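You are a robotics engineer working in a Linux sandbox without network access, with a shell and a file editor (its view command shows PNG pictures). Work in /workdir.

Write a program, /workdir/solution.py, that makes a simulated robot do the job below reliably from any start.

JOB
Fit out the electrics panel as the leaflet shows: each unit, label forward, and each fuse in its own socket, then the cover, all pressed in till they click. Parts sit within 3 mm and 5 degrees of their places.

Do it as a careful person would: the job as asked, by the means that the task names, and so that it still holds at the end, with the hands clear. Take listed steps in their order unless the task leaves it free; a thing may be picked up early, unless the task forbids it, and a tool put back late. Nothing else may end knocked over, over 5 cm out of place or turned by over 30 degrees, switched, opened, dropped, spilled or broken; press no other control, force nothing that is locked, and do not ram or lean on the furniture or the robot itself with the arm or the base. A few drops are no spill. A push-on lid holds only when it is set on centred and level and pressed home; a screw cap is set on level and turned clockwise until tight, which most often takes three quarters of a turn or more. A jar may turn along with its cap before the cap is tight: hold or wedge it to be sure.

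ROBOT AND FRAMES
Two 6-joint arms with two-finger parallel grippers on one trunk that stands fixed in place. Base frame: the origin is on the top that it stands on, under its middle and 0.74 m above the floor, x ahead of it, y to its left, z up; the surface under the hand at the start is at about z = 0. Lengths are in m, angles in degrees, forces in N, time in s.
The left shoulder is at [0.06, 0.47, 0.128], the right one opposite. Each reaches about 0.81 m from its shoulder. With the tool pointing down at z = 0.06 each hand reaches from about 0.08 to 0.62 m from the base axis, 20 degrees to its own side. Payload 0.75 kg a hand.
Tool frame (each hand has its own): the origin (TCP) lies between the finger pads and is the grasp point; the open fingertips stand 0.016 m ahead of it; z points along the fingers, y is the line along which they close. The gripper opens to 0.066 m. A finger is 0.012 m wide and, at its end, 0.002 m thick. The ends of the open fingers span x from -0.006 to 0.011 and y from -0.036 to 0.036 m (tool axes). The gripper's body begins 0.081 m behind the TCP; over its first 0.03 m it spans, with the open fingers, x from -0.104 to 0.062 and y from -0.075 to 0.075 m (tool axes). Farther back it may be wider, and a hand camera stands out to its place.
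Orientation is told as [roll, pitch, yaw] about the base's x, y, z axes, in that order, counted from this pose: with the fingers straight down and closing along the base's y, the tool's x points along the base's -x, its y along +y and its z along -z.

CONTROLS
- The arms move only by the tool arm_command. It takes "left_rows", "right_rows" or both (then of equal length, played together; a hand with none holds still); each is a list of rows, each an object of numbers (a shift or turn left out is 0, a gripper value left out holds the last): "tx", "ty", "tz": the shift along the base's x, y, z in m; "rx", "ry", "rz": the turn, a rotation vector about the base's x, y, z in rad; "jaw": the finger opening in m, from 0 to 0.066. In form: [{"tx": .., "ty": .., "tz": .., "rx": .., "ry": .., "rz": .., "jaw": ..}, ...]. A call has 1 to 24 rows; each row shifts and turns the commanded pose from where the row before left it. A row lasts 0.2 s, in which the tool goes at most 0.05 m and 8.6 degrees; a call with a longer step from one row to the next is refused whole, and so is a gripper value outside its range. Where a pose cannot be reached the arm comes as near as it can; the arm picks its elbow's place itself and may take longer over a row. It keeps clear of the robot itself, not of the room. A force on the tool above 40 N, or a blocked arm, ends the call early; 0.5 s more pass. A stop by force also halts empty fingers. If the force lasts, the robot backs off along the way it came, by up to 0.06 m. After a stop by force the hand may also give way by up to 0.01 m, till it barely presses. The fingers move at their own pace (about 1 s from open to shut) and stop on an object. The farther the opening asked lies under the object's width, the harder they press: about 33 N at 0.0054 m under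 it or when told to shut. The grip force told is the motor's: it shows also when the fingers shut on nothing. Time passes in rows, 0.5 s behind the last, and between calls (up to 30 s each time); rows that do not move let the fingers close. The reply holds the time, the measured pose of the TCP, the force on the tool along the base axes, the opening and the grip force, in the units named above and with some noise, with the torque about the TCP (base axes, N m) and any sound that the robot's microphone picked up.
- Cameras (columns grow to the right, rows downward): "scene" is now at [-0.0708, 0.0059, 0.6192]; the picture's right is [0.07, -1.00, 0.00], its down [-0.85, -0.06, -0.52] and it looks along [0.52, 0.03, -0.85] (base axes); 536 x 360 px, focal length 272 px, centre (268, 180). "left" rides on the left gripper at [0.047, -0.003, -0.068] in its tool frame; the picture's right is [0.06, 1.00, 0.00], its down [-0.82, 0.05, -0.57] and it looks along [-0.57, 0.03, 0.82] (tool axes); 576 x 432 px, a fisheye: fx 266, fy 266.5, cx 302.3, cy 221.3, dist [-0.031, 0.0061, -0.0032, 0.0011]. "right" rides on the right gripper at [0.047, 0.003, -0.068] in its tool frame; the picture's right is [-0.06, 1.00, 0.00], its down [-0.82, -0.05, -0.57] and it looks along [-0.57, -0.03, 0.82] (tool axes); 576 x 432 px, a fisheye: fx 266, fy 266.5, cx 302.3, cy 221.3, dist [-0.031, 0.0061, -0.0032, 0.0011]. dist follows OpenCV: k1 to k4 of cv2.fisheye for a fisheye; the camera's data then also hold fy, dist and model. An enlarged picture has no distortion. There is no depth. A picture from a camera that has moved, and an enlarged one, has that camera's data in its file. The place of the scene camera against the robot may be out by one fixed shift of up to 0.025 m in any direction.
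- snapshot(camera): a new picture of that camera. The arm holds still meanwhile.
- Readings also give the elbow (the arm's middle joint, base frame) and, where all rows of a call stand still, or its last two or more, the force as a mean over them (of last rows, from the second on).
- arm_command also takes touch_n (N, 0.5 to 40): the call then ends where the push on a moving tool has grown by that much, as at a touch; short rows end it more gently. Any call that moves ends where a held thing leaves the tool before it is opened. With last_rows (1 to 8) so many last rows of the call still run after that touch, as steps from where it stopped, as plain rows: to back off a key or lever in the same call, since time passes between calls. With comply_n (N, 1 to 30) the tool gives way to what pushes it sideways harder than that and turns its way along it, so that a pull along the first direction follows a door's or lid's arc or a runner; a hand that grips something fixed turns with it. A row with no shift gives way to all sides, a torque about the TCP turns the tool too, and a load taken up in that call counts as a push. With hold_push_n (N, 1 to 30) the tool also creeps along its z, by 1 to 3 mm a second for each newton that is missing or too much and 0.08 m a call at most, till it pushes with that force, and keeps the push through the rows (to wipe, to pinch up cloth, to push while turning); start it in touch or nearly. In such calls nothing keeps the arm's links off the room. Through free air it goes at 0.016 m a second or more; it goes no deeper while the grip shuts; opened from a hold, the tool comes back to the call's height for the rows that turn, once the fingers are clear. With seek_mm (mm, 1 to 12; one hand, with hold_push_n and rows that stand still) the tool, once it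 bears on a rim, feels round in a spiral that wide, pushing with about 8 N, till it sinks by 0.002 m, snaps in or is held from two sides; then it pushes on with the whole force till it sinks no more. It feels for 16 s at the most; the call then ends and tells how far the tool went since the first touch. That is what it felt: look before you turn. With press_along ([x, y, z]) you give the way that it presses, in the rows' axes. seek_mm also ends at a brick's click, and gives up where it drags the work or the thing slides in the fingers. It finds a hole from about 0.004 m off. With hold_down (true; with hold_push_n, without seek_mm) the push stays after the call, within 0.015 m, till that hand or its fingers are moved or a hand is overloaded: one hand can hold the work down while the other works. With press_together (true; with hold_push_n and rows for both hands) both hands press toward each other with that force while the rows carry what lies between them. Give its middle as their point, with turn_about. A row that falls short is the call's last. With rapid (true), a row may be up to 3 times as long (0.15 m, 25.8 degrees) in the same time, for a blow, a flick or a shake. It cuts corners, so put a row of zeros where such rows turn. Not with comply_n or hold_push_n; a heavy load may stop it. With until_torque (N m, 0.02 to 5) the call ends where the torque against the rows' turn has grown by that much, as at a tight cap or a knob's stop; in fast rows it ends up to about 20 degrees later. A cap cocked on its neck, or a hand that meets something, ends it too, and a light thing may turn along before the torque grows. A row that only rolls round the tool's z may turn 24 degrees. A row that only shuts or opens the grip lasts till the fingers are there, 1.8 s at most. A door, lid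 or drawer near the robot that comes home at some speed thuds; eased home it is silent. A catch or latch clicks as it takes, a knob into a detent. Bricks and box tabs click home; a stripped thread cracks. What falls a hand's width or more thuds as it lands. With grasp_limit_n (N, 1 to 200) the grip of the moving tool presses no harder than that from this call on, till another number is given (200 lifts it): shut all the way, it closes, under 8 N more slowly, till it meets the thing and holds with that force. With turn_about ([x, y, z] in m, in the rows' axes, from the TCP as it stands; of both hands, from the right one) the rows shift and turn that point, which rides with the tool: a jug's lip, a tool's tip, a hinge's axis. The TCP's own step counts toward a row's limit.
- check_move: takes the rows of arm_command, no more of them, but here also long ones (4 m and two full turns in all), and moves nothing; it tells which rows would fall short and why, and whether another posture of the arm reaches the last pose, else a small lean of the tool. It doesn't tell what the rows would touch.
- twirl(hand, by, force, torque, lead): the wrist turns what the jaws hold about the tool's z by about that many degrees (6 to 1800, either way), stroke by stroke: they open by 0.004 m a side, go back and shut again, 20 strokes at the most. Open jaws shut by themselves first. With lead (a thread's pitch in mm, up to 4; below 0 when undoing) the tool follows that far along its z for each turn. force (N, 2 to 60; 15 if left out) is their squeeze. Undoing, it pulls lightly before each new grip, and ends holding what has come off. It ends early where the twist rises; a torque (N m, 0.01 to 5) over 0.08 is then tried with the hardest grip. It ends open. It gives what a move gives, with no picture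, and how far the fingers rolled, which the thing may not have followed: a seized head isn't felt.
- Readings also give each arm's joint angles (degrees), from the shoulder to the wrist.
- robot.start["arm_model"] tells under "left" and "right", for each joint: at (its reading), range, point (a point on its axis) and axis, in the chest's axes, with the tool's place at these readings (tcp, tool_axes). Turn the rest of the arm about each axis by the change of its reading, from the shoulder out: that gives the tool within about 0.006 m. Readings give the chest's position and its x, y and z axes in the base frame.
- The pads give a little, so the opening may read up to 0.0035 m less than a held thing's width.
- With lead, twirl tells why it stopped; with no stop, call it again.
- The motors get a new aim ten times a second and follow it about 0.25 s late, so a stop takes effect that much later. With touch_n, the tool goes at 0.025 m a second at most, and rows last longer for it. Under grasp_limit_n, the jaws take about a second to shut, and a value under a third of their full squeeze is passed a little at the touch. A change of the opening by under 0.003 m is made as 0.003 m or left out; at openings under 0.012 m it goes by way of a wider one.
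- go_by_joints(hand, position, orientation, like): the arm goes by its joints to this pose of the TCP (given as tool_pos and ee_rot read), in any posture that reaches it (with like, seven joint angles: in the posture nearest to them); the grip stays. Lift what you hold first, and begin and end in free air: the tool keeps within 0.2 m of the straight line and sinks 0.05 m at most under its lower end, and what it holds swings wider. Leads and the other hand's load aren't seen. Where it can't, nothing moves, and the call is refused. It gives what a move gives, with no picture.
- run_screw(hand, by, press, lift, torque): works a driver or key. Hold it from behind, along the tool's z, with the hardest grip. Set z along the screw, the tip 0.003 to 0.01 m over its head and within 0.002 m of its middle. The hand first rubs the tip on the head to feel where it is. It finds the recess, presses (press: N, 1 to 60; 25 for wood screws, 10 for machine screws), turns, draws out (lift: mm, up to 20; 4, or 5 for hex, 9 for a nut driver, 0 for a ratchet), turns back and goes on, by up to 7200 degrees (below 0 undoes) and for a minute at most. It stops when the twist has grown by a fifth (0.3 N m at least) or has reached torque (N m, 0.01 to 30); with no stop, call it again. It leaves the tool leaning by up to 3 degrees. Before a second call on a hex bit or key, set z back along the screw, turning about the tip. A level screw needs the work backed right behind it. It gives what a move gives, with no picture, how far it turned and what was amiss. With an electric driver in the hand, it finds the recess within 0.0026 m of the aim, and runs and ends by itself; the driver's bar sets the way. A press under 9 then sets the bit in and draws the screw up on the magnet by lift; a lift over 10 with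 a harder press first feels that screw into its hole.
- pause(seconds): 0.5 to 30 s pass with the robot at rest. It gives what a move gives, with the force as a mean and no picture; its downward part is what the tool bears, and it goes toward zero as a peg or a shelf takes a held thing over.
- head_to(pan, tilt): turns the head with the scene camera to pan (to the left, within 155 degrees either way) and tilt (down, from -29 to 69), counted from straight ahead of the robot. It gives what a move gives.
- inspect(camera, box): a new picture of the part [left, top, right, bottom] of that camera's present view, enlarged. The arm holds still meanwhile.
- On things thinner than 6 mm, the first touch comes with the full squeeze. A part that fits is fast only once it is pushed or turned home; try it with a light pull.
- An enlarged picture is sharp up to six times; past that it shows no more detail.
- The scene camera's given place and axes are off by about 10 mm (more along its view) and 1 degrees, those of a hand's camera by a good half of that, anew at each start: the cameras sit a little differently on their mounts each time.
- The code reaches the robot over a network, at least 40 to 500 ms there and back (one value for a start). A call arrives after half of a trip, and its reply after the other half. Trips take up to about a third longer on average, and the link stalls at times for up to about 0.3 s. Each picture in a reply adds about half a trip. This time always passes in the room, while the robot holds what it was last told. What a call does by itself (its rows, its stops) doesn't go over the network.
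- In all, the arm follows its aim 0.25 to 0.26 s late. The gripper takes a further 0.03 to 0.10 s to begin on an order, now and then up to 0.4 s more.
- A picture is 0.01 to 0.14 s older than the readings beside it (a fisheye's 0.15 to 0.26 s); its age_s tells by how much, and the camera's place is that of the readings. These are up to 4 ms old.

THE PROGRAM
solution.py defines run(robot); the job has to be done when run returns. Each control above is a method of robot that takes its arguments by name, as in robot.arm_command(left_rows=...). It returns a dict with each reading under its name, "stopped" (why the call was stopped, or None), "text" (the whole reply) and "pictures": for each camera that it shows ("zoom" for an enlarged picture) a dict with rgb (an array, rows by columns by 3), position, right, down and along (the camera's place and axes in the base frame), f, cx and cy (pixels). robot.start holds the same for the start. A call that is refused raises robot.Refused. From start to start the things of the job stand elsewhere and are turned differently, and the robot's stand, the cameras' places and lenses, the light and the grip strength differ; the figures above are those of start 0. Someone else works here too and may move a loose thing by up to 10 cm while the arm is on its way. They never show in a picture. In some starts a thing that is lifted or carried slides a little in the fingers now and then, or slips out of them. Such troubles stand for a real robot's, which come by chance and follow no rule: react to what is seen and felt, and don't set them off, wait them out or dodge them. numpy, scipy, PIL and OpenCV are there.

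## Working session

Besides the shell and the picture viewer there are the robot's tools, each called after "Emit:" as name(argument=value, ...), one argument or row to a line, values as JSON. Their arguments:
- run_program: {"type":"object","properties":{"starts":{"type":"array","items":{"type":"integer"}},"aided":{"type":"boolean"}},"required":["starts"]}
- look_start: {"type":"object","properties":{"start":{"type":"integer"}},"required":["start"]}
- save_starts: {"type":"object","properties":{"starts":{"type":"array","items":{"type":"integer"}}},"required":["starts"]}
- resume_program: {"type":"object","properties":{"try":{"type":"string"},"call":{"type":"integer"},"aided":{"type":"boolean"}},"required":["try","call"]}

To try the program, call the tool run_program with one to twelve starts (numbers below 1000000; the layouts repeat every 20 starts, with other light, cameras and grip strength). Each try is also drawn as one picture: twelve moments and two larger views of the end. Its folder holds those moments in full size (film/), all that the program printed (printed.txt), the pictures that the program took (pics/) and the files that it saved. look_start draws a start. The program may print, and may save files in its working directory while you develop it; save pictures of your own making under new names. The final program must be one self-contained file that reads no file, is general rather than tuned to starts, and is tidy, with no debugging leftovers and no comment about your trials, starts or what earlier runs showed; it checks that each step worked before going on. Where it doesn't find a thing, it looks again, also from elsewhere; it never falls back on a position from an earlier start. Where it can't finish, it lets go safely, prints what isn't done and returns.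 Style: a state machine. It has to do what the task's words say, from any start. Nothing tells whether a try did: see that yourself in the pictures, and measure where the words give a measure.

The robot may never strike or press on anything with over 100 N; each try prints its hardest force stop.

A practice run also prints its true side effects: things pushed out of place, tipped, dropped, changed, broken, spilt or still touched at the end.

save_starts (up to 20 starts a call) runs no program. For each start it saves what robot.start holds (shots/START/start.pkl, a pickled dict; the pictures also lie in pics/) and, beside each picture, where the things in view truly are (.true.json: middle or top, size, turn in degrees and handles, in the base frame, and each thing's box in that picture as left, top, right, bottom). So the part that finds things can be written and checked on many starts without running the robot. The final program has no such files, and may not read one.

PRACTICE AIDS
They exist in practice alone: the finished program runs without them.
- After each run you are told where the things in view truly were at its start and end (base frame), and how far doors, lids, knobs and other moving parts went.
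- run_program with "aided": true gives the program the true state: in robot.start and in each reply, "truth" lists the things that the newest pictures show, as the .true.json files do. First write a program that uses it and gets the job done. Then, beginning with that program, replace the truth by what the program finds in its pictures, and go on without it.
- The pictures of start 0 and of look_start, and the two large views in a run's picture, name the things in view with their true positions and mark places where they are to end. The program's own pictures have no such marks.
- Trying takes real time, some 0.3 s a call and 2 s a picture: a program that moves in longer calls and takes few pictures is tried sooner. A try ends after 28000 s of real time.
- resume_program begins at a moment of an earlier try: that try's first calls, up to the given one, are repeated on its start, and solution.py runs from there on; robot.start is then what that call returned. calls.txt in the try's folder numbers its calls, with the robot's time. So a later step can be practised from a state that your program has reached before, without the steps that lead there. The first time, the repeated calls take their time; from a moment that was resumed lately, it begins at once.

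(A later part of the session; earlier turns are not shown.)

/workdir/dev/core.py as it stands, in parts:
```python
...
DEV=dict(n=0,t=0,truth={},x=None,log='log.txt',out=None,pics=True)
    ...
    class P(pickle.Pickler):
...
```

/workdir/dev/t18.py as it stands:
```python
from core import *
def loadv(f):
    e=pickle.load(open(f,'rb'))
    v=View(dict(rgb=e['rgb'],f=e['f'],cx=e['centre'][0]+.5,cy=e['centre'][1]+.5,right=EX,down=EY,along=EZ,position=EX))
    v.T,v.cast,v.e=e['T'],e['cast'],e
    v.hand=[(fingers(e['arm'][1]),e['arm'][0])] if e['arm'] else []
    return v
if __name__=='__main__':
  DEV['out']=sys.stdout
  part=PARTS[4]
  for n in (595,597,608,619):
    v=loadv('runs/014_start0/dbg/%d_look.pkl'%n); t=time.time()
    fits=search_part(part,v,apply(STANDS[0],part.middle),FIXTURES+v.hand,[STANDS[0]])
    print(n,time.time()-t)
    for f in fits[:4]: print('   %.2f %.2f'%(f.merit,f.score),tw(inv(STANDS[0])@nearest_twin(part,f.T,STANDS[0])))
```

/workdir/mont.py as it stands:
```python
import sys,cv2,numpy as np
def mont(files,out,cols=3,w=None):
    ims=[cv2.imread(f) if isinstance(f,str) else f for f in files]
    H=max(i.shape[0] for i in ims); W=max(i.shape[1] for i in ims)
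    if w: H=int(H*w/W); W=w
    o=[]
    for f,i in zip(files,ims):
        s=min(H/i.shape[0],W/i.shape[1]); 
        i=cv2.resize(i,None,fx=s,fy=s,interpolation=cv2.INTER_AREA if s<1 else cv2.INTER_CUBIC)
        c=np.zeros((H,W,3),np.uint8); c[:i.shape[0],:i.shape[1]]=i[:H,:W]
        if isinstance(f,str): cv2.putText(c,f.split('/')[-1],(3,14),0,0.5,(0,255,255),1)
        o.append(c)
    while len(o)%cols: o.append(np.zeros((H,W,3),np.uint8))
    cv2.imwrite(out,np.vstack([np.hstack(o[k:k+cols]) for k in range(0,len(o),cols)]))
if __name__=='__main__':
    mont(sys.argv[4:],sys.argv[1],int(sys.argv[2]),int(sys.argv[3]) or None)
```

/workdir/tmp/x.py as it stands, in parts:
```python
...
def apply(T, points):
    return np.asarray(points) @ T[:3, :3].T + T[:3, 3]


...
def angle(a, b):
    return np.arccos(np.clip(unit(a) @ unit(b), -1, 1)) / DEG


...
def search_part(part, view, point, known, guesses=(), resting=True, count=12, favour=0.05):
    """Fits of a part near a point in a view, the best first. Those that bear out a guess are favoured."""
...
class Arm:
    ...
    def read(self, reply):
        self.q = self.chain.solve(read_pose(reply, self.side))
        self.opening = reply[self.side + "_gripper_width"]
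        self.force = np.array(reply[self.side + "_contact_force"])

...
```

View /workdir/tmp/m.png

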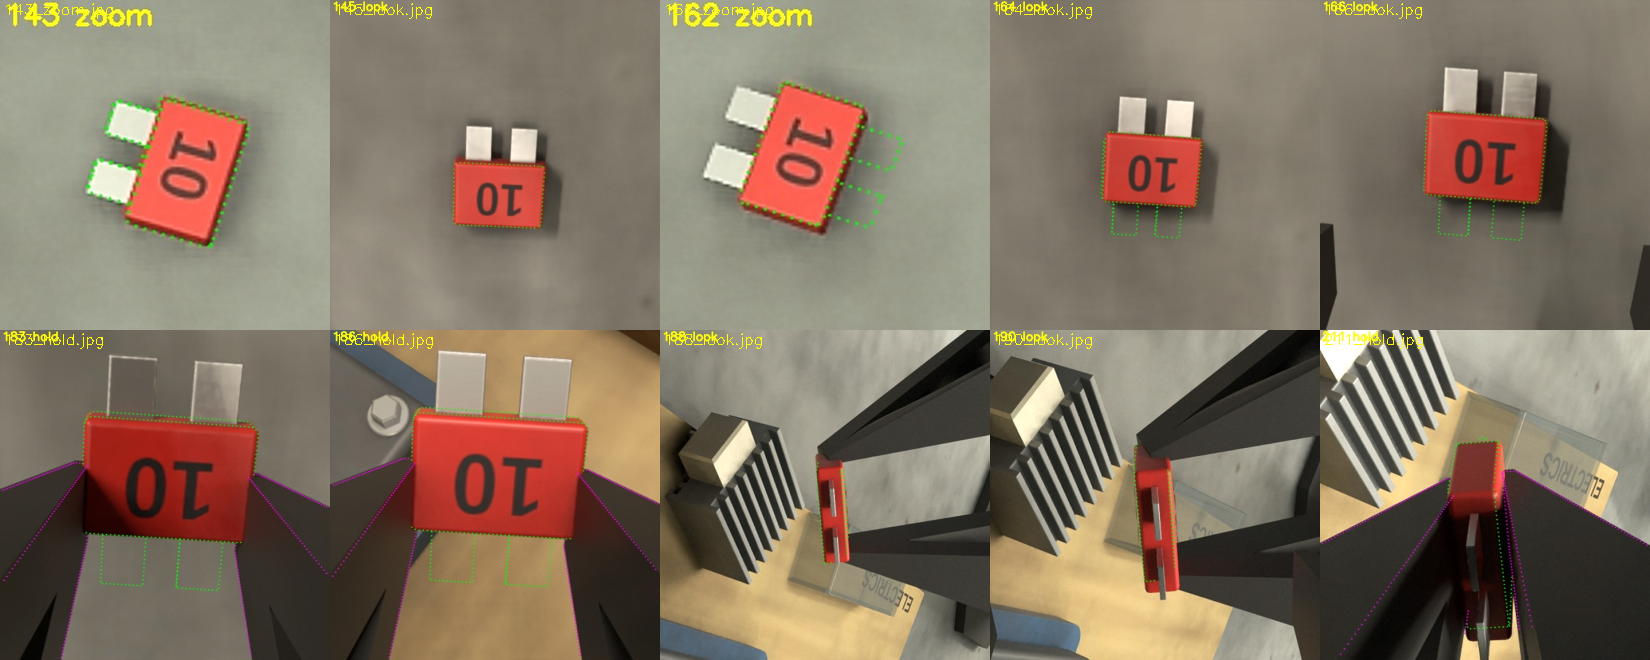

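```bash
cd /workdir; awk '$1>=197 && $1<=287' runs/029_start12/log.txt | grep -vE "   (push)|overview|slid|=====" | cut -c1-200 | head -70; ls runs/029_start12/dbg | grep jpg | awk -F_ '$1>197 && $1<300' | tr '\n' ' '
```

```text
197 TROUBLE injected drop
200 zoom blue fuse 0.13 [-80 -205 29]
200    truth  blue fuse est-true [-78 -247 -14] tilt 0.1/90 yaw -0.2/-91 true-seat [20 78 -12]
204 changes ([0.01 0.04 0.02] [-0.01 0.17 0.02] [0.12 0.09 0.02])
205 zoom blue fuse 0.82 [-91 -340 10]
205    truth  blue fuse est-true [-89 -382 -33] tilt 92.6/90 yaw 65.8/-91 true-seat [20 78 -12]
206 zoom blue fuse 1.37 [-3.41 41 46]
206    truth  blue fuse est-true [-1.91 -1.22 2.51] tilt 82.1/90 yaw -179.9/-91 true-seat [20 78 -12]
206 plan blue fuse 16.85 410 3.70 -0.03 [1.76 0.01 1.51] ((right [0.00 0.97 -0.26] [1.00 0.00 0.00] [0.00 -4.66 16]) (left [0.26 0.00 0.97] [0.00 -1.00 0.00] [0.00 0.00 11]) (right [0.00 -0.00 -1.00] 
206 plan blue fuse 16.85 426 3.70 -0.03 [1.76 0.01 1.51] ((right [-0.00 -0.97 -0.26] [-1.00 -0.00 -0.00] [0.00 4.66 16]) (left [0.26 0.00 0.97] [0.00 -1.00 0.00] [0.00 0.00 11]) (right [0.00 -0.00 -1.
208 look right 1.61 0.74 [1.04 -3.56 -2.48 8.76 1.69 -29]
208    truth  blue fuse est-true [1.48 0.56 -0.29] tilt 90.1/90 yaw -0.4/-91 true-seat [20 78 -12]
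208 plan blue fuse 14.71 1271 1.68 -0.03 [1.76 0.01 1.51] ((right [-0.00 -0.97 -0.26] [1.00 0.00 0.00] [0.00 4.66 16]) (left [0.26 0.00 0.97] [0.00 -1.00 0.00] [0.00 0.00 11]) (right [0.00 -0.00 -1.00
208 plan blue fuse 14.73 1280 1.68 -0.01 [1.76 0.01 1.51] ((right [0.00 0.97 -0.26] [-1.00 -0.00 -0.00] [0.00 -4.66 16]) (left [-0.26 0.00 0.97] [0.00 1.00 0.00] [0.00 0.00 11]) (right [0.00 -0.00 -1.
211 look right 1.47 0.73 [-0.71 -2.77 0.18 0.43 0.25 0.10]
211    truth  blue fuse est-true [0.81 0.40 -3.13] tilt 90.5/90 yaw -0.2/-91 true-seat [20 78 -12]
213 look right 1.32 0.61 [-0.40 -1.54 1.43 0.26 -0.22 0.01]
213    truth  blue fuse est-true [0.37 -1.01 -4.73] tilt 90.8/90 yaw -0.4/-91 true-seat [20 78 -12]
215    creep -4 [-0.16 -1.75 -2.79] [-0.05 -0.65 -2.28]
216    creep -3 [-0.43 -0.28 -1.77] [-0.28 -0.63 -3.39]
217    creep -2 [-0.11 0.22 -0.23] [-0.12 -0.51 -3.27]
218    creep -1 [-0.87 0.39 -0.02] [-0.81 -0.31 -3.31]
219    creep 0 [-0.91 0.90 -5.60] [-1.34 0.47 -8.93]
220    creep 1 [-1.70 -0.95 -5.83] [-2.63 -0.67 -13]
220 TROUBLE something is in the way of the right hand
226 zoom blue fuse 1.32 [1.08 42 39]
226    truth  blue fuse est-true [2.58 -0.16 -3.86] tilt 90.8/90 yaw -180.0/96 true-seat [20 78 -12]
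226 plan blue fuse 14.81 879 1.77 -0.01 [1.76 0.01 1.51] ((right [0.00 0.97 -0.26] [-1.00 -0.00 -0.00] [0.00 -4.66 16]) (left [-0.26 0.00 0.97] [0.00 1.00 0.00] [0.00 0.00 11]) (right [0.00 -0.00 -1.0
226 plan blue fuse 15.00 850 1.85 -0.03 [1.76 0.01 1.51] ((right [-0.00 -0.97 -0.26] [-1.00 -0.00 -0.00] [0.00 4.66 16]) (left [0.26 0.00 0.97] [0.00 -1.00 0.00] [0.00 0.00 11]) (right [0.00 -0.00 -1.
228 look right 1.57 0.76 [-1.53 -1.17 -0.69 -1.51 -0.11 0.76]
228    truth  blue fuse est-true [1.01 0.55 -1.03] tilt 89.3/90 yaw -0.1/96 true-seat [20 78 -12]
230 look right 1.53 0.76 [0.41 -0.35 -0.13 0.26 0.01 -0.06]
230    truth  blue fuse est-true [1.42 0.67 -1.43] tilt 89.5/90 yaw -0.1/96 true-seat [20 78 -12]
232    creep -4 [0.69 -2.02 -2.63] [1.87 -1.95 -3.09]
233    creep -3 [1.46 0.47 -0.79] [3.24 -1.09 -3.18]
234    creep -2 [0.86 1.22 1.83] [3.78 -0.18 -1.20]
235    creep -1 [1.17 3.01 4.44] [4.67 2.30 2.78]
236    creep 0 [-1.41 0.53 -2.17] [3.13 2.09 -0.69]
237    creep 1 [-1.93 -0.28 -2.18] [1.57 1.68 -2.35]
238    creep 2 [-2.18 -0.47 -2.14] [-0.08 1.26 -3.99]
239    creep 3 [-2.13 -0.56 -2.10] [-1.61 0.80 -5.59]
240    creep 4 [-2.13 -0.76 -2.14] [-3.11 0.17 -7.25]
241    creep 5 [-2.15 -0.79 -2.19] [-4.61 -0.40 -8.93]
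244 grasp right 17.80 19.00 [-1.09 -2.44 -0.16 0.81 -0.56 0.36]
246 hold right 0.35 1.03 302.50 17.80 [-1.97 -0.53 1.35 0.28 -0.00 -0.03]
246    truth  blue fuse est-true [1.03 2.40 -2.11] tilt 89.9/90 yaw -0.0/47 true-seat [24 80 36]
246 plan blue fuse 10.92 204 0.00 -0.03 [0.00 0.01 1.51] ((right [0.01 -0.96 -0.27] [-1.00 -0.01 -0.01] [-0.61 5.83 17]) (left [0.26 0.00 0.97] [0.00 -1.00 0.00] [0.00 0.00 11]) (right [0.00 -0.00 -1.
246 plan blue fuse 10.92 206 0.00 -0.03 [0.00 0.01 1.51] ((right [-0.01 0.96 -0.27] [1.00 0.01 -0.01] [0.61 -5.83 17]) (left [-0.26 0.00 0.97] [0.00 1.00 0.00] [0.00 0.00 11]) (right [0.00 -0.00 -1.00
248 hold right 0.36 0.90 302.50 17.80 [-0.05 0.19 0.07 0.24 -0.02 0.19]
248    truth  blue fuse est-true [1.87 4.11 -1.03] tilt 103.2/103 yaw -23.3/130 true-seat [-90 102 75]
250 look left 1.55 0.76 [-0.95 2.79 2.84 0.37 -0.54 0.62]
250    truth  blue fuse est-true [0.76 0.75 0.99] tilt 103.1/103 yaw -24.2/130 true-seat [-90 102 75]
252 look left 1.37 0.61 [0.66 0.10 1.25 -0.06 0.23 0.18]
252    truth  blue fuse est-true [0.61 -0.52 -0.65] tilt 103.2/103 yaw -24.0/130 true-seat [-90 102 76]
254    creep -4 [-0.29 -0.46 1.22] [-0.14 0.91 -1.04]
255    creep -3 [0.70 -0.82 1.00] [0.62 0.28 -0.24]
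256    creep -2 [-0.41 -0.75 -0.04] [0.03 -0.33 -0.44]
257    creep -1 [-0.49 0.75 0.20] [-0.39 0.61 -0.14]
258    creep 0 [-0.18 -0.19 -0.35] [-0.48 0.17 -0.29]
261 grasp left 4.10 5.00 [0.07 -0.51 -0.35 0.25 0.07 0.37]
265 hold left 0.39 0.98 372.50 4.10 [0.97 0.09 -1.56 0.02 -0.00 0.01]
265    truth  blue fuse est-true [-0.14 -0.37 0.72] tilt 103.4/103 yaw -24.1/129 true-seat [-90 103 76]
265 plan blue fuse 8.09 47 0.00 -0.03 [0.00 1.51] ((left [0.26 0.00 0.97] [0.01 -1.00 0.00] [1.17 0.10 12]) (right [0.00 -0.00 -1.00] [-1.00 0.00 0.00] [0.00 0.00 15]))
265 plan blue fuse 8.11 48 0.00 -0.01 [0.00 1.51] ((left [-0.26 -0.00 0.97] [-0.01 1.00 0.00] [-1.17 -0.10 12]) (right [0.00 -0.00 -1.00] [1.00 0.00 0.00] [0.00 0.00 15]))
268 hold left 0.46 0.95 370.00 4.10 [0.38 0.00 -0.62 -0.21 -0.00 0.56]
268    truth  blue fuse est-true [1.30 0.25 0.69] tilt 87.2/88 yaw -174.3/-180 true-seat [-87 35 125]
270 look right 1.28 0.59 [2.35 0.06 -1.55 -0.76 -0.02 -0.38]
270    truth  blue fuse est-true [-0.48 1.62 -1.03] tilt 87.8/88 yaw -174.3/-180 true-seat [-87 35 125]
272 look right 1.30 0.60 [-0.81 -0.51 0.12 -0.02 0.19 0.07]
272    truth  blue fuse est-true [-0.19 1.56 -0.13] tilt 87.9/88 yaw -174.6/-180 true-seat [-87 35 125]
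200_zoom.jpg 205_zoom.jpg 206_zoom.jpg 208_look.jpg 211_look.jpg 213_look.jpg 226_zoom.jpg 228_look.jpg 230_look.jpg 246_hold.jpg 248_hold.jpg 250_look.jpg 252_look.jpg 265_hold.jpg 268_hold.jpg 270_look.jpg 272_look.jpg 286_hold.jpg 289_hold.jpg 292_hold.jpg 
```

```bash
cd /workdir; d=runs/029_start12/dbg; python mont.py tmp/m.png 5 330 $d/211_look.jpg $d/213_look.jpg $d/246_hold.jpg $d/248_hold.jpg $d/265_hold.jpg $d/272_look.jpg $d/286_hold.jpg $d/289_hold.jpg $d/292_hold.jpg $d/313_scene.jpg;  awk '$1>=273 && $1<=286' runs/029_start12/log.txt | grep -vE "   (push)|overview|slid|=====" | cut -c1-200
```

```text
274    creep -4 [0.70 0.31 -1.20] [0.63 1.19 -1.24]
275    creep -3 [0.34 0.20 0.29] [1.05 1.31 -0.90]
276    creep -2 [-0.12 -0.09 0.03] [1.01 1.15 -1.17]
277    creep -1 [-0.25 -0.50 0.90] [1.02 0.66 -0.54]
278    creep 0 [-0.03 -0.50 -0.36] [1.14 0.28 -1.37]
281 grasp right 18.00 19.00 [0.45 0.89 0.89 0.17 0.02 -0.03]
286 hold right 0.27 0.84 328.00 18.00 [-1.20 -1.06 3.33 0.37 0.02 0.21]
286    truth  blue fuse est-true [0.09 4.24 -1.63] tilt 88.0/88 yaw -174.2/-179 true-seat [-87 36 127]
286 plan blue fuse -0.30 1 0.00 -0.30 [0.00] ((right [-0.00 0.00 -1.00] [-1.00 -0.00 0.00] [-1.10 -1.65 17]))
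286 plan blue fuse -0.28 1 0.00 -0.28 [0.00] ((right [0.00 -0.00 -1.00] [1.00 0.00 0.00] [1.10 1.65 17]))
```

View /workdir/tmp/m.png

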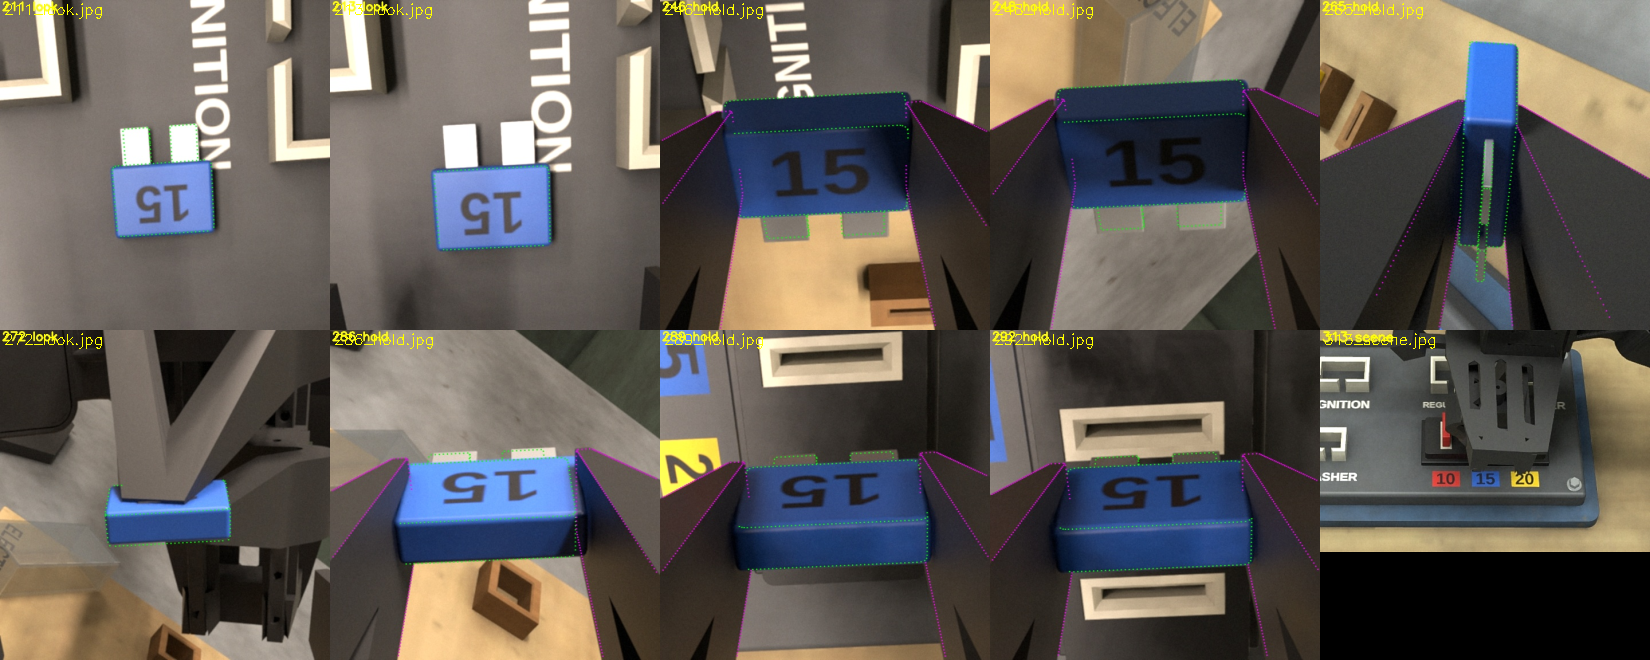

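```bash
cd /workdir; awk '$1>=57 && $1<=132' runs/029_start10/log.txt | grep -vE "   (push)|overview|slid|plan|changes" | cut -c1-150 | head -75; ls runs/029_start10/dbg | grep jpg | awk -F_ '$1>57 && $1<135' | tr '\n' ' '
```

```text
 57 TROUBLE injected drop
 57 ===== RECOVER red fuse 125.20 real 134
 57 ===== FIND red fuse 125.20 real 134
 60 zoom red fuse 0.27 [-87 -154 26]
 60    truth  red fuse est-true [-57 -113 -29] tilt 2.5/90 yaw 0.4/-97 true-seat [-8.50 -31 -0.25]
 65 zoom red fuse 1.34 [-32 -41 60]
 65    truth  red fuse est-true [-1.59 0.50 5.34] tilt 84.0/90 yaw -174.5/-97 true-seat [-8.50 -31 -0.25]
 65 ===== PICK red fuse 130.00 real 163
 67 look right 1.50 0.66 [-2.13 -7.58 -0.65 6.96 -0.60 -47]
 67    truth  red fuse est-true [2.83 0.32 -2.54] tilt 90.4/90 yaw 1.3/-97 true-seat [-8.50 -31 -0.25]
 69 look right 1.59 0.74 [-1.69 -0.65 0.02 -0.42 0.41 -0.01]
 69    truth  red fuse est-true [1.21 0.26 -1.10] tilt 90.0/90 yaw 1.7/-97 true-seat [-8.50 -31 -0.25]
 71 look right 1.51 0.66 [-0.05 0.94 0.27 1.05 -0.07 -1.38]
 71    truth  red fuse est-true [1.16 -0.01 -0.34] tilt 91.0/90 yaw 1.6/-97 true-seat [-8.50 -31 -0.25]
 74    creep -4 [-0.02 -0.89 -1.59] [-0.12 -0.77 -3.07]
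 75    creep -3 [1.04 0.64 3.56] [0.62 -0.37 1.14]
 76    creep -2 [0.97 -0.23 0.29] [1.29 -0.86 0.56]
 77    creep -1 [1.56 0.60 0.68] [2.45 -0.46 1.35]
 78    creep 0 [-0.02 -1.11 -2.57] [2.01 -1.79 -1.51]
 79    creep 1 [0.10 0.07 -0.47] [2.05 -1.51 -1.24]
 82 grasp right 17.70 19.00 [0.54 0.33 2.00 0.13 -0.19 0.20]
 83 ===== INSPECT red fuse 178.20 real 201
 84 hold right 0.49 1.19 317.50 17.70 [-0.98 -0.06 1.47 0.35 -0.02 -0.26]
 84    truth  red fuse est-true [1.13 0.43 -2.06] tilt 91.2/90 yaw 2.1/6 true-seat [-8.50 -31 47]
 84 ===== HAND_OVER red fuse 178.20 real 206
 87 hold right 0.45 1.21 317.50 17.70 [-0.11 -0.06 0.03 0.29 -0.02 0.06]
 87    truth  red fuse est-true [-0.35 0.43 -1.22] tilt 67.2/66 yaw -169.4/148 true-seat [-87 79 74]
 89 look left 1.34 0.51 [3.00 1.01 3.17 -0.44 0.08 1.07]
 89    truth  red fuse est-true [-1.61 2.46 2.59] tilt 66.8/66 yaw -168.7/148 true-seat [-87 79 74]
 91 look left 1.50 0.81 [-4.08 0.11 -8.96 0.85 0.90 -0.07]
 91    truth  red fuse est-true [0.14 -5.07 -3.41] tilt 66.9/66 yaw -167.7/148 true-seat [-87 79 74]
 91 TROUBLE the red fuse isn't where it was
 91 ===== RECOVER red fuse 198.30 real 224
 94 ===== INSPECT red fuse 204.30 real 229
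 96 hold right 0.44 1.20 317.50 17.70 [-0.04 0.04 0.09 0.19 -0.02 0.07]
 96    truth  red fuse est-true [-0.63 0.44 -1.09] tilt 67.1/66 yaw -169.2/148 true-seat [-87 79 75]
 96 ===== HAND_OVER red fuse 208.90 real 236
 98 hold right 0.43 1.22 311.00 17.70 [0.22 0.12 -0.40 0.19 -0.01 0.18]
 98    truth  red fuse est-true [-0.11 1.38 -0.57] tilt 48.5/48 yaw 17.7/128 true-seat [-128 79 75]
100 look left 1.24 0.48 [-0.19 -1.34 -4.99 -1.54 1.35 0.40]
100    truth  red fuse est-true [-1.37 -3.61 -4.49] tilt 50.4/48 yaw 17.3/128 true-seat [-128 80 76]
102 look left 1.32 0.67 [3.32 -0.45 -5.34 -1.29 -0.33 0.75]
102    truth  red fuse est-true [-0.95 -6.62 -9.97] tilt 50.8/48 yaw 18.3/128 true-seat [-128 80 76]
105    creep -3 [-0.14 0.92 -3.12] [-0.05 -0.07 -2.39]
106    creep -2 [-0.98 0.57 -3.00] [-0.99 0.36 -4.64]
107    creep -1 [-3.02 -1.37 -3.37] [-3.77 -1.07 -7.28]
108    creep 0 [-3.63 -2.63 -1.52] [-6.59 -3.23 -7.97]
108 TROUBLE something is in the way of the left hand
108 ===== RECOVER red fuse 228.80 real 255
112 ===== INSPECT red fuse 235.10 real 260
115 hold right 0.42 1.13 310.00 17.70 [-0.14 0.02 0.26 0.25 0.01 -0.07]
115    truth  red fuse est-true [0.48 0.78 -1.85] tilt 36.3/35 yaw 11.3/113 true-seat [-128 80 76]
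115 ===== HAND_OVER red fuse 241.80 real 270
117 hold right 0.39 1.11 320.00 17.70 [0.01 0.04 -0.04 0.09 0.01 0.02]
117    truth  red fuse est-true [0.65 1.12 -1.99] tilt 36.3/35 yaw 11.2/113 true-seat [-128 79 78]
120 look left 1.25 0.57 [-4.13 -2.05 -3.80 2.54 0.10 0.37]
120    truth  red fuse est-true [-3.01 -3.79 -2.48] tilt 34.3/35 yaw 11.5/113 true-seat [-128 79 78]
122 look left 1.37 0.67 [-1.35 -0.20 -0.74 -0.52 -0.02 0.31]
122    truth  red fuse est-true [-4.36 -4.53 -2.58] tilt 34.7/35 yaw 11.8/113 true-seat [-128 79 78]
124    creep -4 [0.29 -1.26 -1.25] [0.57 -1.11 -1.51]
125    creep -3 [0.06 -0.37 -0.20] [0.53 -1.12 -1.42]
126    creep -2 [-0.36 -0.97 0.15] [0.12 -1.96 -1.23]
127    creep -1 [0.22 -0.16 0.60] [0.40 -1.85 -0.68]
128    creep 0 [-0.69 0.14 0.75] [-0.38 -1.63 -0.12]
131 grasp left 9.90 5.00 [0.19 2.01 0.23 -0.14 -0.22 0.25]
131 TROUBLE the fingers missed the red fuse
131 ===== RECOVER red fuse 271.20 real 296
060_zoom.jpg 065_zoom.jpg 067_look.jpg 069_look.jpg 071_look.jpg 084_hold.jpg 087_hold.jpg 089_look.jpg 091_look.jpg 096_hold.jpg 098_hold.jpg 100_look.jpg 102_look.jpg 115_hold.jpg 117_hold.jpg 120_look.jpg 122_look.jpg 
```

```bash
cd /workdir; awk '$1>=57 && $1<=133' runs/029_start12/log.txt | grep -vE "   (push|creep)|overview|slid|plan|changes" | cut -c1-150 | head -55; ls runs/029_start12/dbg | grep jpg | awk -F_ '$1>57 && $1<135' | tr '\n' ' '
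```

```text
 57 TROUBLE injected drop
 57 ===== RECOVER red fuse 137.80 real 139
 57 ===== FIND red fuse 137.80 real 140
 60 zoom red fuse 0.23 [-81 -154 26]
 60    truth  red fuse est-true [88 -130 16] tilt 2.2/90 yaw -0.1/-90 true-seat [-148 -14 -45]
 65 zoom red fuse 1.43 [-169 -24 10]
 65    truth  red fuse est-true [0.78 -0.07 0.13] tilt 90.8/90 yaw -51.8/-90 true-seat [-148 -14 -45]
 65 ===== PICK red fuse 142.80 real 168
 65 ===== DRAG red fuse 142.80 real 171
 67 look left 1.65 0.75 [-2.73 1.32 0.80 0.04 -0.64 -0.19]
 67    truth  red fuse est-true [1.53 -1.34 -2.75] tilt 91.4/90 yaw -30.0/-90 true-seat [-148 -14 -45]
 67 drag left [-165 -25 17] [-25 -25 0.00]
 74    dragged [-24 -22 -4.93] [-1.00 9.50 0.50]
 76 ===== RECOVER red fuse 185.20 real 192
 76 ===== FIND red fuse 185.20 real 192
 80 zoom red fuse 1.56 [-180 -39 0.55]
 80    truth  red fuse est-true [1.61 0.12 -2.45] tilt 92.1/90 yaw -116.5/56 true-seat [-160 -29 -52]
 80 ===== PICK red fuse 193.50 real 207
 82 look right 1.66 0.75 [0.55 -1.17 -0.99 -1.12 0.46 2.60]
 82    truth  red fuse est-true [0.95 1.09 -0.67] tilt 91.0/90 yaw 63.9/56 true-seat [-160 -29 -52]
 84 look right 1.61 0.72 [0.14 0.87 -0.32 0.85 -0.11 -0.21]
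 84    truth  red fuse est-true [0.73 1.34 0.06] tilt 91.9/90 yaw 63.8/56 true-seat [-160 -29 -52]
 93 grasp right 18.00 19.00 [0.23 0.08 0.65 -0.63 -0.77 0.30]
 94 ===== INSPECT red fuse 229.60 real 233
 95 hold right 0.37 1.08 311.00 18.00 [0.61 -0.09 -0.42 -0.07 0.01 0.08]
 95    truth  red fuse est-true [-0.02 0.84 0.85] tilt 91.9/90 yaw 63.6/86 true-seat [-160 -27 -7.25]
 95 ===== HAND_OVER red fuse 229.60 real 238
 97 hold right 0.35 1.05 308.00 18.00 [0.11 -0.04 -0.22 0.11 -0.00 0.39]
 97    truth  red fuse est-true [1.02 0.88 0.95] tilt 67.0/65 yaw 108.8/-4 true-seat [-88 10 75]
100 look left 1.20 0.46 [-2.06 1.50 2.63 0.56 -0.02 0.35]
100    truth  red fuse est-true [3.26 0.02 2.67] tilt 67.5/65 yaw 108.9/-4 true-seat [-88 10 76]
102 look left 1.21 0.53 [-3.66 -0.39 6.75 -0.13 0.16 0.43]
102    truth  red fuse est-true [10 -0.85 5.65] tilt 67.4/65 yaw 109.2/-3 true-seat [-88 10 76]
110 grasp left 0.00 5.00 [-0.70 0.52 0.05 0.03 -0.12 1.32]
110 TROUBLE the fingers missed the red fuse
110 ===== RECOVER red fuse 259.70 real 266
113 ===== INSPECT red fuse 266.00 real 270
116 hold right 0.32 1.02 334.00 18.00 [-0.03 -0.07 0.13 0.08 -0.01 0.21]
116    truth  red fuse est-true [1.39 0.87 1.23] tilt 66.8/65 yaw 108.5/-3 true-seat [-88 10 77]
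116 ===== HAND_OVER red fuse 273.10 real 279
118 hold right 0.38 1.01 340.50 18.00 [-0.05 -0.12 0.08 -0.34 -0.01 -0.27]
118    truth  red fuse est-true [2.16 1.05 0.78] tilt 62.3/61 yaw -54.6/43 true-seat [-88 79 76]
121 look left 1.20 0.51 [4.53 -0.39 8.08 0.12 -0.16 0.32]
121    truth  red fuse est-true [11 1.19 5.60] tilt 62.2/61 yaw -54.3/43 true-seat [-88 79 75]
123 look left 1.18 0.47 [0.30 -0.07 -1.86 -0.35 -0.25 0.55]
123    truth  red fuse est-true [9.38 0.07 4.73] tilt 62.5/61 yaw -53.8/43 true-seat [-88 79 75]
132 grasp left 0.00 5.00 [-0.85 0.97 0.67 0.35 -0.27 1.46]
132 TROUBLE the fingers missed the red fuse
132 ===== RECOVER red fuse 303.40 real 305
060_zoom.jpg 065_zoom.jpg 067_look.jpg 080_zoom.jpg 082_look.jpg 084_look.jpg 095_hold.jpg 097_hold.jpg 100_look.jpg 102_look.jpg 116_hold.jpg 118_hold.jpg 121_look.jpg 123_look.jpg 
```

```bash
cd /workdir; d=runs/029_start10/dbg; e=runs/029_start12/dbg; python mont.py tmp/m.png 5 330 $d/089_look.jpg $d/091_look.jpg $d/100_look.jpg $d/102_look.jpg $d/120_look.jpg $d/122_look.jpg $e/100_look.jpg $e/102_look.jpg $e/121_look.jpg $e/123_look.jpg; cat dev/t34.py
```

```text
# hand-over looks, fitted anew from the expected pose
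from t18 import *
import glob
from multiprocessing import Pool
cv2.setNumThreads(1)
DEV['out']=open('/dev/null','w')
cases=[]
for run in sorted(sum((glob.glob('runs/%s*_start*'%r) for r in sys.argv[1:]),[])):
    L=open(run+'/log.txt').read().split('\n'); st=''; hold=None
    for a,b in zip(L,L[1:]):
        w=a.split()
        if '=====' in a: st=w[2]
        if len(w)>2 and w[1]=='hold': hold='%s/dbg/%03d_hold.pkl'%(run,int(w[0]))
        if len(w)>2 and w[1]=='look' and ' truth ' in b and st=='HAND_OVER':
            cases.append(([k for k,p in enumerate(PARTS) if p.name in b][0],'%s/dbg/%03d_look.pkl'%(run,int(w[0])),hold,float(w[3])))
def one(c):
    k,f,hold,m=c; part=PARTS[k]; v=loadv(f); h=loadv(hold); E=h.e['poses'][0]
    T=v.e['poses'][0]; t=v.e['truth'][part.name]; c=np.array(t['centre'])-(v.e['x'],0,0)
    fit=fit_offered(part,v,E,FIXTURES+v.hand+h.hand+[(PALM,h.hand[0][1])])
    def e(T):
        tilt=angle(T[:3,2],EZ); return [np.linalg.norm(apply(T,part.middle)-c)/MM,min(abs(tilt-t['tilt']),abs(180-tilt-t['tilt']))]
    return part.name,e(E)+e(T)+e(fit.T)+[fit.merit],f
with Pool(2) as P: R=P.map(one,cases,4)
for key in sorted({r[0] for r in R}):
    a=np.array([r[1] for r in R if r[0]==key]); print(key,len(a),'rms exp/old/new',np.sqrt((a[:,:6]**2).mean(0)),'median',np.median(a[:,:6],0),'min merit %.2f'%a[:,6].min())
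for r in R:
    if r[1][5]>2.5 or r[1][4]>3.2 or r[1][6]<0.5: print('bad',r[0],np.array(r[1]),r[2])
```

View /workdir/tmp/m.png

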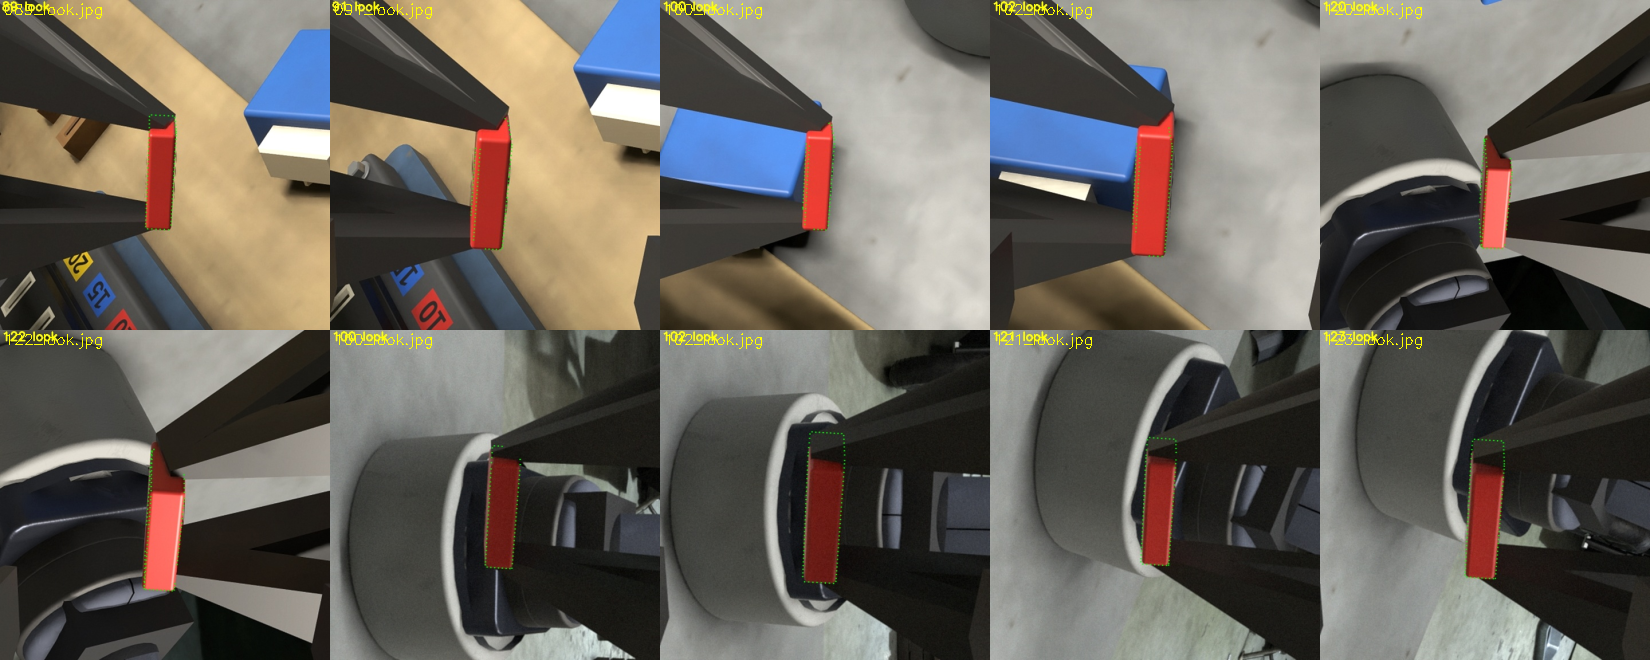

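```bash
cd /workdir; cp -r src tmp/src_029; export OMP_NUM_THREADS=1 OPENBLAS_NUM_THREADS=1; cat dev/t32.py; cat dev/t39.py; (time python dev/t32.py 1 029 027) 2>&1 | tail -30 | cut -c1-170
```

```text
# resting parts: search anew in stored zooms and looks; compare with logged results
from t18 import *
import glob
from multiprocessing import Pool
cv2.setNumThreads(1)
DEV['out']=open('/dev/null','w')
cases=[]
for run in sorted(sum((glob.glob('runs/%s*_start*'%r) for r in sys.argv[2:]),[])):
    L=open(run+'/log.txt').read().split('\n'); st=''
    for a,b in zip(L,L[1:]):
        w=a.split()
        if '=====' in a: st=w[2]
        if len(w)>2 and w[1] in('zoom','look') and ' truth ' in b and st!='HAND_OVER':
            f='%s/dbg/%03d_%s.pkl'%(run,int(w[0]),w[1]); k=[k for k,p in enumerate(PARTS) if p.name in b]
            if os.path.exists(f): cases.append((k[0],w[1],f))
cases=sorted(cases)[::int(sys.argv[1])]
def one(c):
    k,kind,f=c; part=PARTS[k]; v=loadv(f)
    T=v.e['poses'][0]; t=v.e['truth'][part.name]; c=np.array(t['centre'])-(v.e['x'],0,0)
    if np.linalg.norm(apply(T,part.middle)-c)>0.02: return None
    fit=search_part(part,v,apply(T,part.middle),FIXTURES+v.hand,[T])[0]
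    def e(T):
        tilt=angle(T[:3,2],EZ); return [np.linalg.norm(apply(T,part.middle)-c)/MM,min(abs(tilt-t['tilt']),abs(180-tilt-t['tilt']))]
    return (part.name,kind),e(T)+e(fit.T)+[fit.merit],f
with Pool(2) as P: R=[r for r in P.map(one,cases,8) if r]
for key in sorted({r[0] for r in R}):
    a=np.array([r[1] for r in R if r[0]==key]); print(key,len(a),'rms old/new',np.sqrt((a[:,:4]**2).mean(0)),'min merit %.2f'%a[:,4].min())
for r in R:
    if r[1][3]>r[1][1]+3 or r[1][2]>r[1][0]+3: print('worse',r[0],np.array(r[1]),r[2])
# fuses held by their ends
from t18 import *
import glob,io,re
from multiprocessing import Pool
cv2.setNumThreads(1)
class A: pass
def one(f):
    DEV['out']=io.StringIO(); v=loadv(f); e=v.e; n=int(f.split('/')[-1][:-9]); T=e['poses'][0]
    x=e['x']; tr={k:t for k,t in e['truth'].items() if t['n']>=n-1}
    c=[(np.linalg.norm(np.array(tr[p.name]['centre'])-(x,0,0)-apply(T,p.middle)),k) for k,p in enumerate(PARTS) if p.name in tr]
    part=PARTS[min(c)[1]]; t=tr[part.name]; tool=e['arm'][0]; c=np.array(t['centre'])-(x,0,0)
    if not part.stands: return None
    M=shift(*part.middle)
    a0=min(np.arange(-25,25),key=lambda a:abs(angle((T@turn(EX,a))[:3,2],EZ)-t['tilt'])+0.1*abs(a))
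    if abs(angle((T@turn(EX,a0))[:3,2],EZ)-t['tilt'])>3: return None
    T=T@M@turn(EX,a0)@inv(M); d=(c-apply(T,part.middle))@tool[:3,:3]*(1,0,1); T=shift(*tool[:3,:3]@d)@T
    a=v.arm=A(); a.tool=lambda:tool; pinch=tool@shift(*CONTACT); out=[]; rs=np.random.default_rng(n); errs=[]
    for k in range(5):
        d=rs.normal(0,1,3)*(1.5*MM,1.5*MM,3*DEG)*(k>0)
        a.held=inv(tool)@pinch@twist([d[0],0,d[1],0,d[2],0])@inv(pinch)@T
        fit=fit_held(part,v,FIXTURES+v.hand)
        errs.append((np.linalg.norm(apply(fit.T,part.middle)-c)/MM,abs(rotvec(inv(T)@fit.T)[0]/DEG)))
        out.append('%.2f %3.1f %5.1f'%(fit.merit,errs[-1][0],rotvec(inv(T)@fit.T)[0]/DEG))
        if k==0: im=cv2.resize(draw(v,[(part.shape,fit.T)],v.hand,gain=1.3,spacing=5),(280,280))
    return '%s %-4s | '%(f[14:16]+f[-13:-9],part.name[:3])+' | '.join(out),im,errs
fs=[]
for d in sorted(sum((glob.glob('runs/%s_*'%g) for g in sys.argv[1:]),[])):
    fs+=['%s/dbg/%03d_hold.pkl'%(d,int(n)) for n in re.findall(r'(\d+) hold \w+ \S+ \S+ \S+ 1[78]\.\d0 ',open(d+'/log.txt').read())]
with Pool(2) as P: r=[x for x in P.map(one,fs,1) if x]
if len(r)<25: print('\n'.join(x[0] for x in r))
E_=np.array(sum((x[2] for x in r),[])); print('pct',np.percentile(E_,(50,80,95,100),axis=0).T)
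ims=[x[1] for x in r][:25]
while len(ims)%5: ims.append(ims[0]*0)
cv2.imwrite('tmp/m.jpg',np.vstack([np.hstack(ims[i:i+5]) for i in range(0,len(ims),5)]))
worse ('red fuse', 'zoom') [1.98 7.9  5.7  2.53 1.63] runs/027_start0/dbg/442_zoom.pkl
worse ('red fuse', 'zoom') [2.59 3.4  6.21 2.2  1.59] runs/027_start0/dbg/549_zoom.pkl
worse ('red fuse', 'zoom') [6.47 2.02 2.67 6.68 1.66] runs/027_start0/dbg/554_zoom.pkl
worse ('red fuse', 'zoom') [ 1.63 25.36  6.56  0.33  1.47] runs/027_start12/dbg/595_zoom.pkl
worse ('red fuse', 'zoom') [1.47 6.01 5.87 1.68 1.52] runs/027_start19/dbg/456_zoom.pkl
worse ('red fuse', 'zoom') [1.01 5.42 6.04 1.77 1.49] runs/027_start19/dbg/462_zoom.pkl
worse ('red fuse', 'zoom') [1.74 5.06 5.8  2.02 1.44] runs/027_start19/dbg/465_zoom.pkl
worse ('red fuse', 'zoom') [0.6  6.54 6.23 2.54 1.44] runs/027_start19/dbg/661_zoom.pkl
worse ('red fuse', 'zoom') [4.16 1.92 1.38 5.28 1.44] runs/027_start19/dbg/665_zoom.pkl
worse ('red fuse', 'zoom') [6.84 1.58 6.5  4.81 1.46] runs/027_start19/dbg/667_zoom.pkl
worse ('red fuse', 'zoom') [1.23 4.22 5.4  1.   1.47] runs/027_start19/dbg/669_zoom.pkl
worse ('red fuse', 'zoom') [2.94 2.12 6.92 4.84 1.64] runs/029_start12/dbg/080_zoom.pkl
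worse ('blue fuse', 'look') [ 2.68  0.1   8.07 17.18  1.54] runs/027_start10/dbg/723_look.pkl
worse ('blue fuse', 'look') [0.83 0.17 1.69 4.61 1.58] runs/029_start10/dbg/181_look.pkl
worse ('blue fuse', 'look') [ 4.85  0.78  1.01 12.98  1.45] runs/029_start12/dbg/213_look.pkl
worse ('blue fuse', 'look') [ 4.76  0.23  3.77 12.07  1.24] runs/029_start12/dbg/376_look.pkl
worse ('blue fuse', 'zoom') [2.05 2.36 5.56 1.96 1.46] runs/027_start12/dbg/470_zoom.pkl
worse ('blue fuse', 'zoom') [ 2.8   0.04  7.47 10.43  1.4 ] runs/027_start14/dbg/747_zoom.pkl
worse ('blue fuse', 'zoom') [1.48 1.11 6.17 0.02 1.34] runs/029_start12/dbg/374_zoom.pkl
worse ('blue fuse', 'zoom') [ 1.32 14.08  7.33 11.24  1.27] runs/029_start12/dbg/496_zoom.pkl
worse ('yellow fuse', 'zoom') [6.53 0.38 7.24 7.24 1.62] runs/027_start12/dbg/567_zoom.pkl
worse ('yellow fuse', 'zoom') [1.78 0.13 3.34 7.4  1.37] runs/027_start12/dbg/579_zoom.pkl
worse ('yellow fuse', 'zoom') [4.3  0.26 1.85 8.02 1.62] runs/027_start12/dbg/615_zoom.pkl
worse ('yellow fuse', 'zoom') [4.38 0.16 0.74 6.92 1.62] runs/027_start12/dbg/617_zoom.pkl
worse ('yellow fuse', 'zoom') [1.46 0.16 3.05 7.81 1.31] runs/027_start12/dbg/623_zoom.pkl
worse ('yellow fuse', 'zoom') [0.9  5.48 5.1  0.49 1.47] runs/027_start14/dbg/874_zoom.pkl

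real	9m12.342s
user	17m22.877s
sys	0m2.364s
```

```bash
cd /workdir/dev; cat > t40.py <<'E'
# loose fuses: search anew in stored zooms and looks
from t18 import *
import glob
from multiprocessing import Pool
cv2.setNumThreads(1)
DEV['out']=open('/dev/null','w')
cases=[]
for run in sorted(sum((glob.glob('runs/%s*_start*'%r) for r in sys.argv[2:]),[])):
    L=open(run+'/log.txt').read().split('\n'); st=''
    for a,b in zip(L,L[1:]):
        w=a.split()
        if '=====' in a: st=w[2]
        if len(w)>2 and w[1] in('zoom','look') and ' truth ' in b and st!='HAND_OVER' and 'fuse est' in b:
            f='%s/dbg/%03d_%s.pkl'%(run,int(w[0]),w[1]); k=[k for k,p in enumerate(PARTS) if p.name in b]
            tilt=float(b.split('tilt')[1].split()[0].split('/')[1]); d=np.array(b.split('est-true [')[1].split(']')[0].split(),float)
            if os.path.exists(f) and np.linalg.norm(d)<20: cases.append((k[0],w[1]+(' stands' if tilt<5 else ''),f))
cases=sorted(cases); st=[c for c in cases if 'stands' in c[1]][::6]
cases=sorted([c for c in cases if 'stands' not in c[1]][::int(sys.argv[1])]+st)
def one(c):
    k,kind,f=c; part=PARTS[k]; v=loadv(f)
    T=v.e['poses'][0]; t=v.e['truth'][part.name]; c=np.array(t['centre'])-(v.e['x'],0,0)
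    fit=search_part(part,v,apply(T,part.middle),FIXTURES+v.hand,[T])[0]
    def e(T):
        tilt=angle(T[:3,2],EZ); return [np.linalg.norm(apply(T,part.middle)-c)/MM,abs(tilt-t['tilt'])]
    return kind,e(T)+e(fit.T)+[fit.merit],f
with Pool(2) as P: R=[r for r in P.map(one,cases,4) if r]
for key in sorted({r[0] for r in R}):
    a=np.array([r[1] for r in R if r[0]==key]); print(key,len(a),'logged',np.percentile(a[:,:2],(50,80,95),axis=0).T.ravel(),'new',np.percentile(a[:,2:4],(50,80,95),axis=0).T.ravel(),'merit',np.percentile(a[:,4],(0,10,50)))
for r in R:
    if 'look' in r[0] and (r[1][3]>6 or r[1][2]>4.5): print('bad',r[0],np.array(r[1]),r[2])
E
cd /workdir; export OMP_NUM_THREADS=1 OPENBLAS_NUM_THREADS=1; (time python dev/t40.py 2 029 027) 2>&1 | tail -32 | cut -c1-190
```

```text
look 61 logged [1.72 3.26 5.84 0.61 1.85 6.03] new [ 1.6   2.83  3.96  0.73  2.66 75.15] merit [0.83 1.25 1.53]
look stands 18 logged [0.61 0.9  1.03 0.05 0.19 0.45] new [0.61 0.9  1.03 0.06 0.19 0.49] merit [1.46 1.63 1.83]
zoom 103 logged [2.61 4.23 6.14 1.01 2.94 8.61] new [3.08 4.4  6.35 1.08 2.55 7.77] merit [1.13 1.37 1.48]
zoom stands 18 logged [0.67 0.72 0.89 0.36 0.48 0.53] new [0.66 0.72 1.4  0.35 0.46 0.51] merit [0.93 0.95 1.65]
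bad look [1.42 6.03 1.48 6.3  1.67] runs/027_start14/dbg/646_look.pkl
bad look [ 2.25  1.53  0.73 75.15  0.97] runs/029_start0/dbg/280_look.pkl
bad look [  0.93   1.49   4.94 113.21   1.12] runs/029_start0/dbg/291_look.pkl
bad look [ 2.82  1.32  4.53 97.01  0.83] runs/029_start0/dbg/307_look.pkl
bad look [  3.62 102.34   2.78 100.38   1.  ] runs/029_start0/dbg/318_look.pkl
bad look [8.26 0.22 8.16 0.7  1.58] runs/029_start18/dbg/145_look.pkl
bad look [3.78 3.2  1.43 6.19 1.25] runs/027_start14/dbg/732_look.pkl
bad look [ 4.76  0.23  3.77 12.07  1.24] runs/029_start12/dbg/376_look.pkl
bad look [4.04 5.8  3.94 8.18 1.36] runs/029_start15/dbg/213_look.pkl

real	2m19.347s
user	4m27.253s
sys	0m1.254s
```

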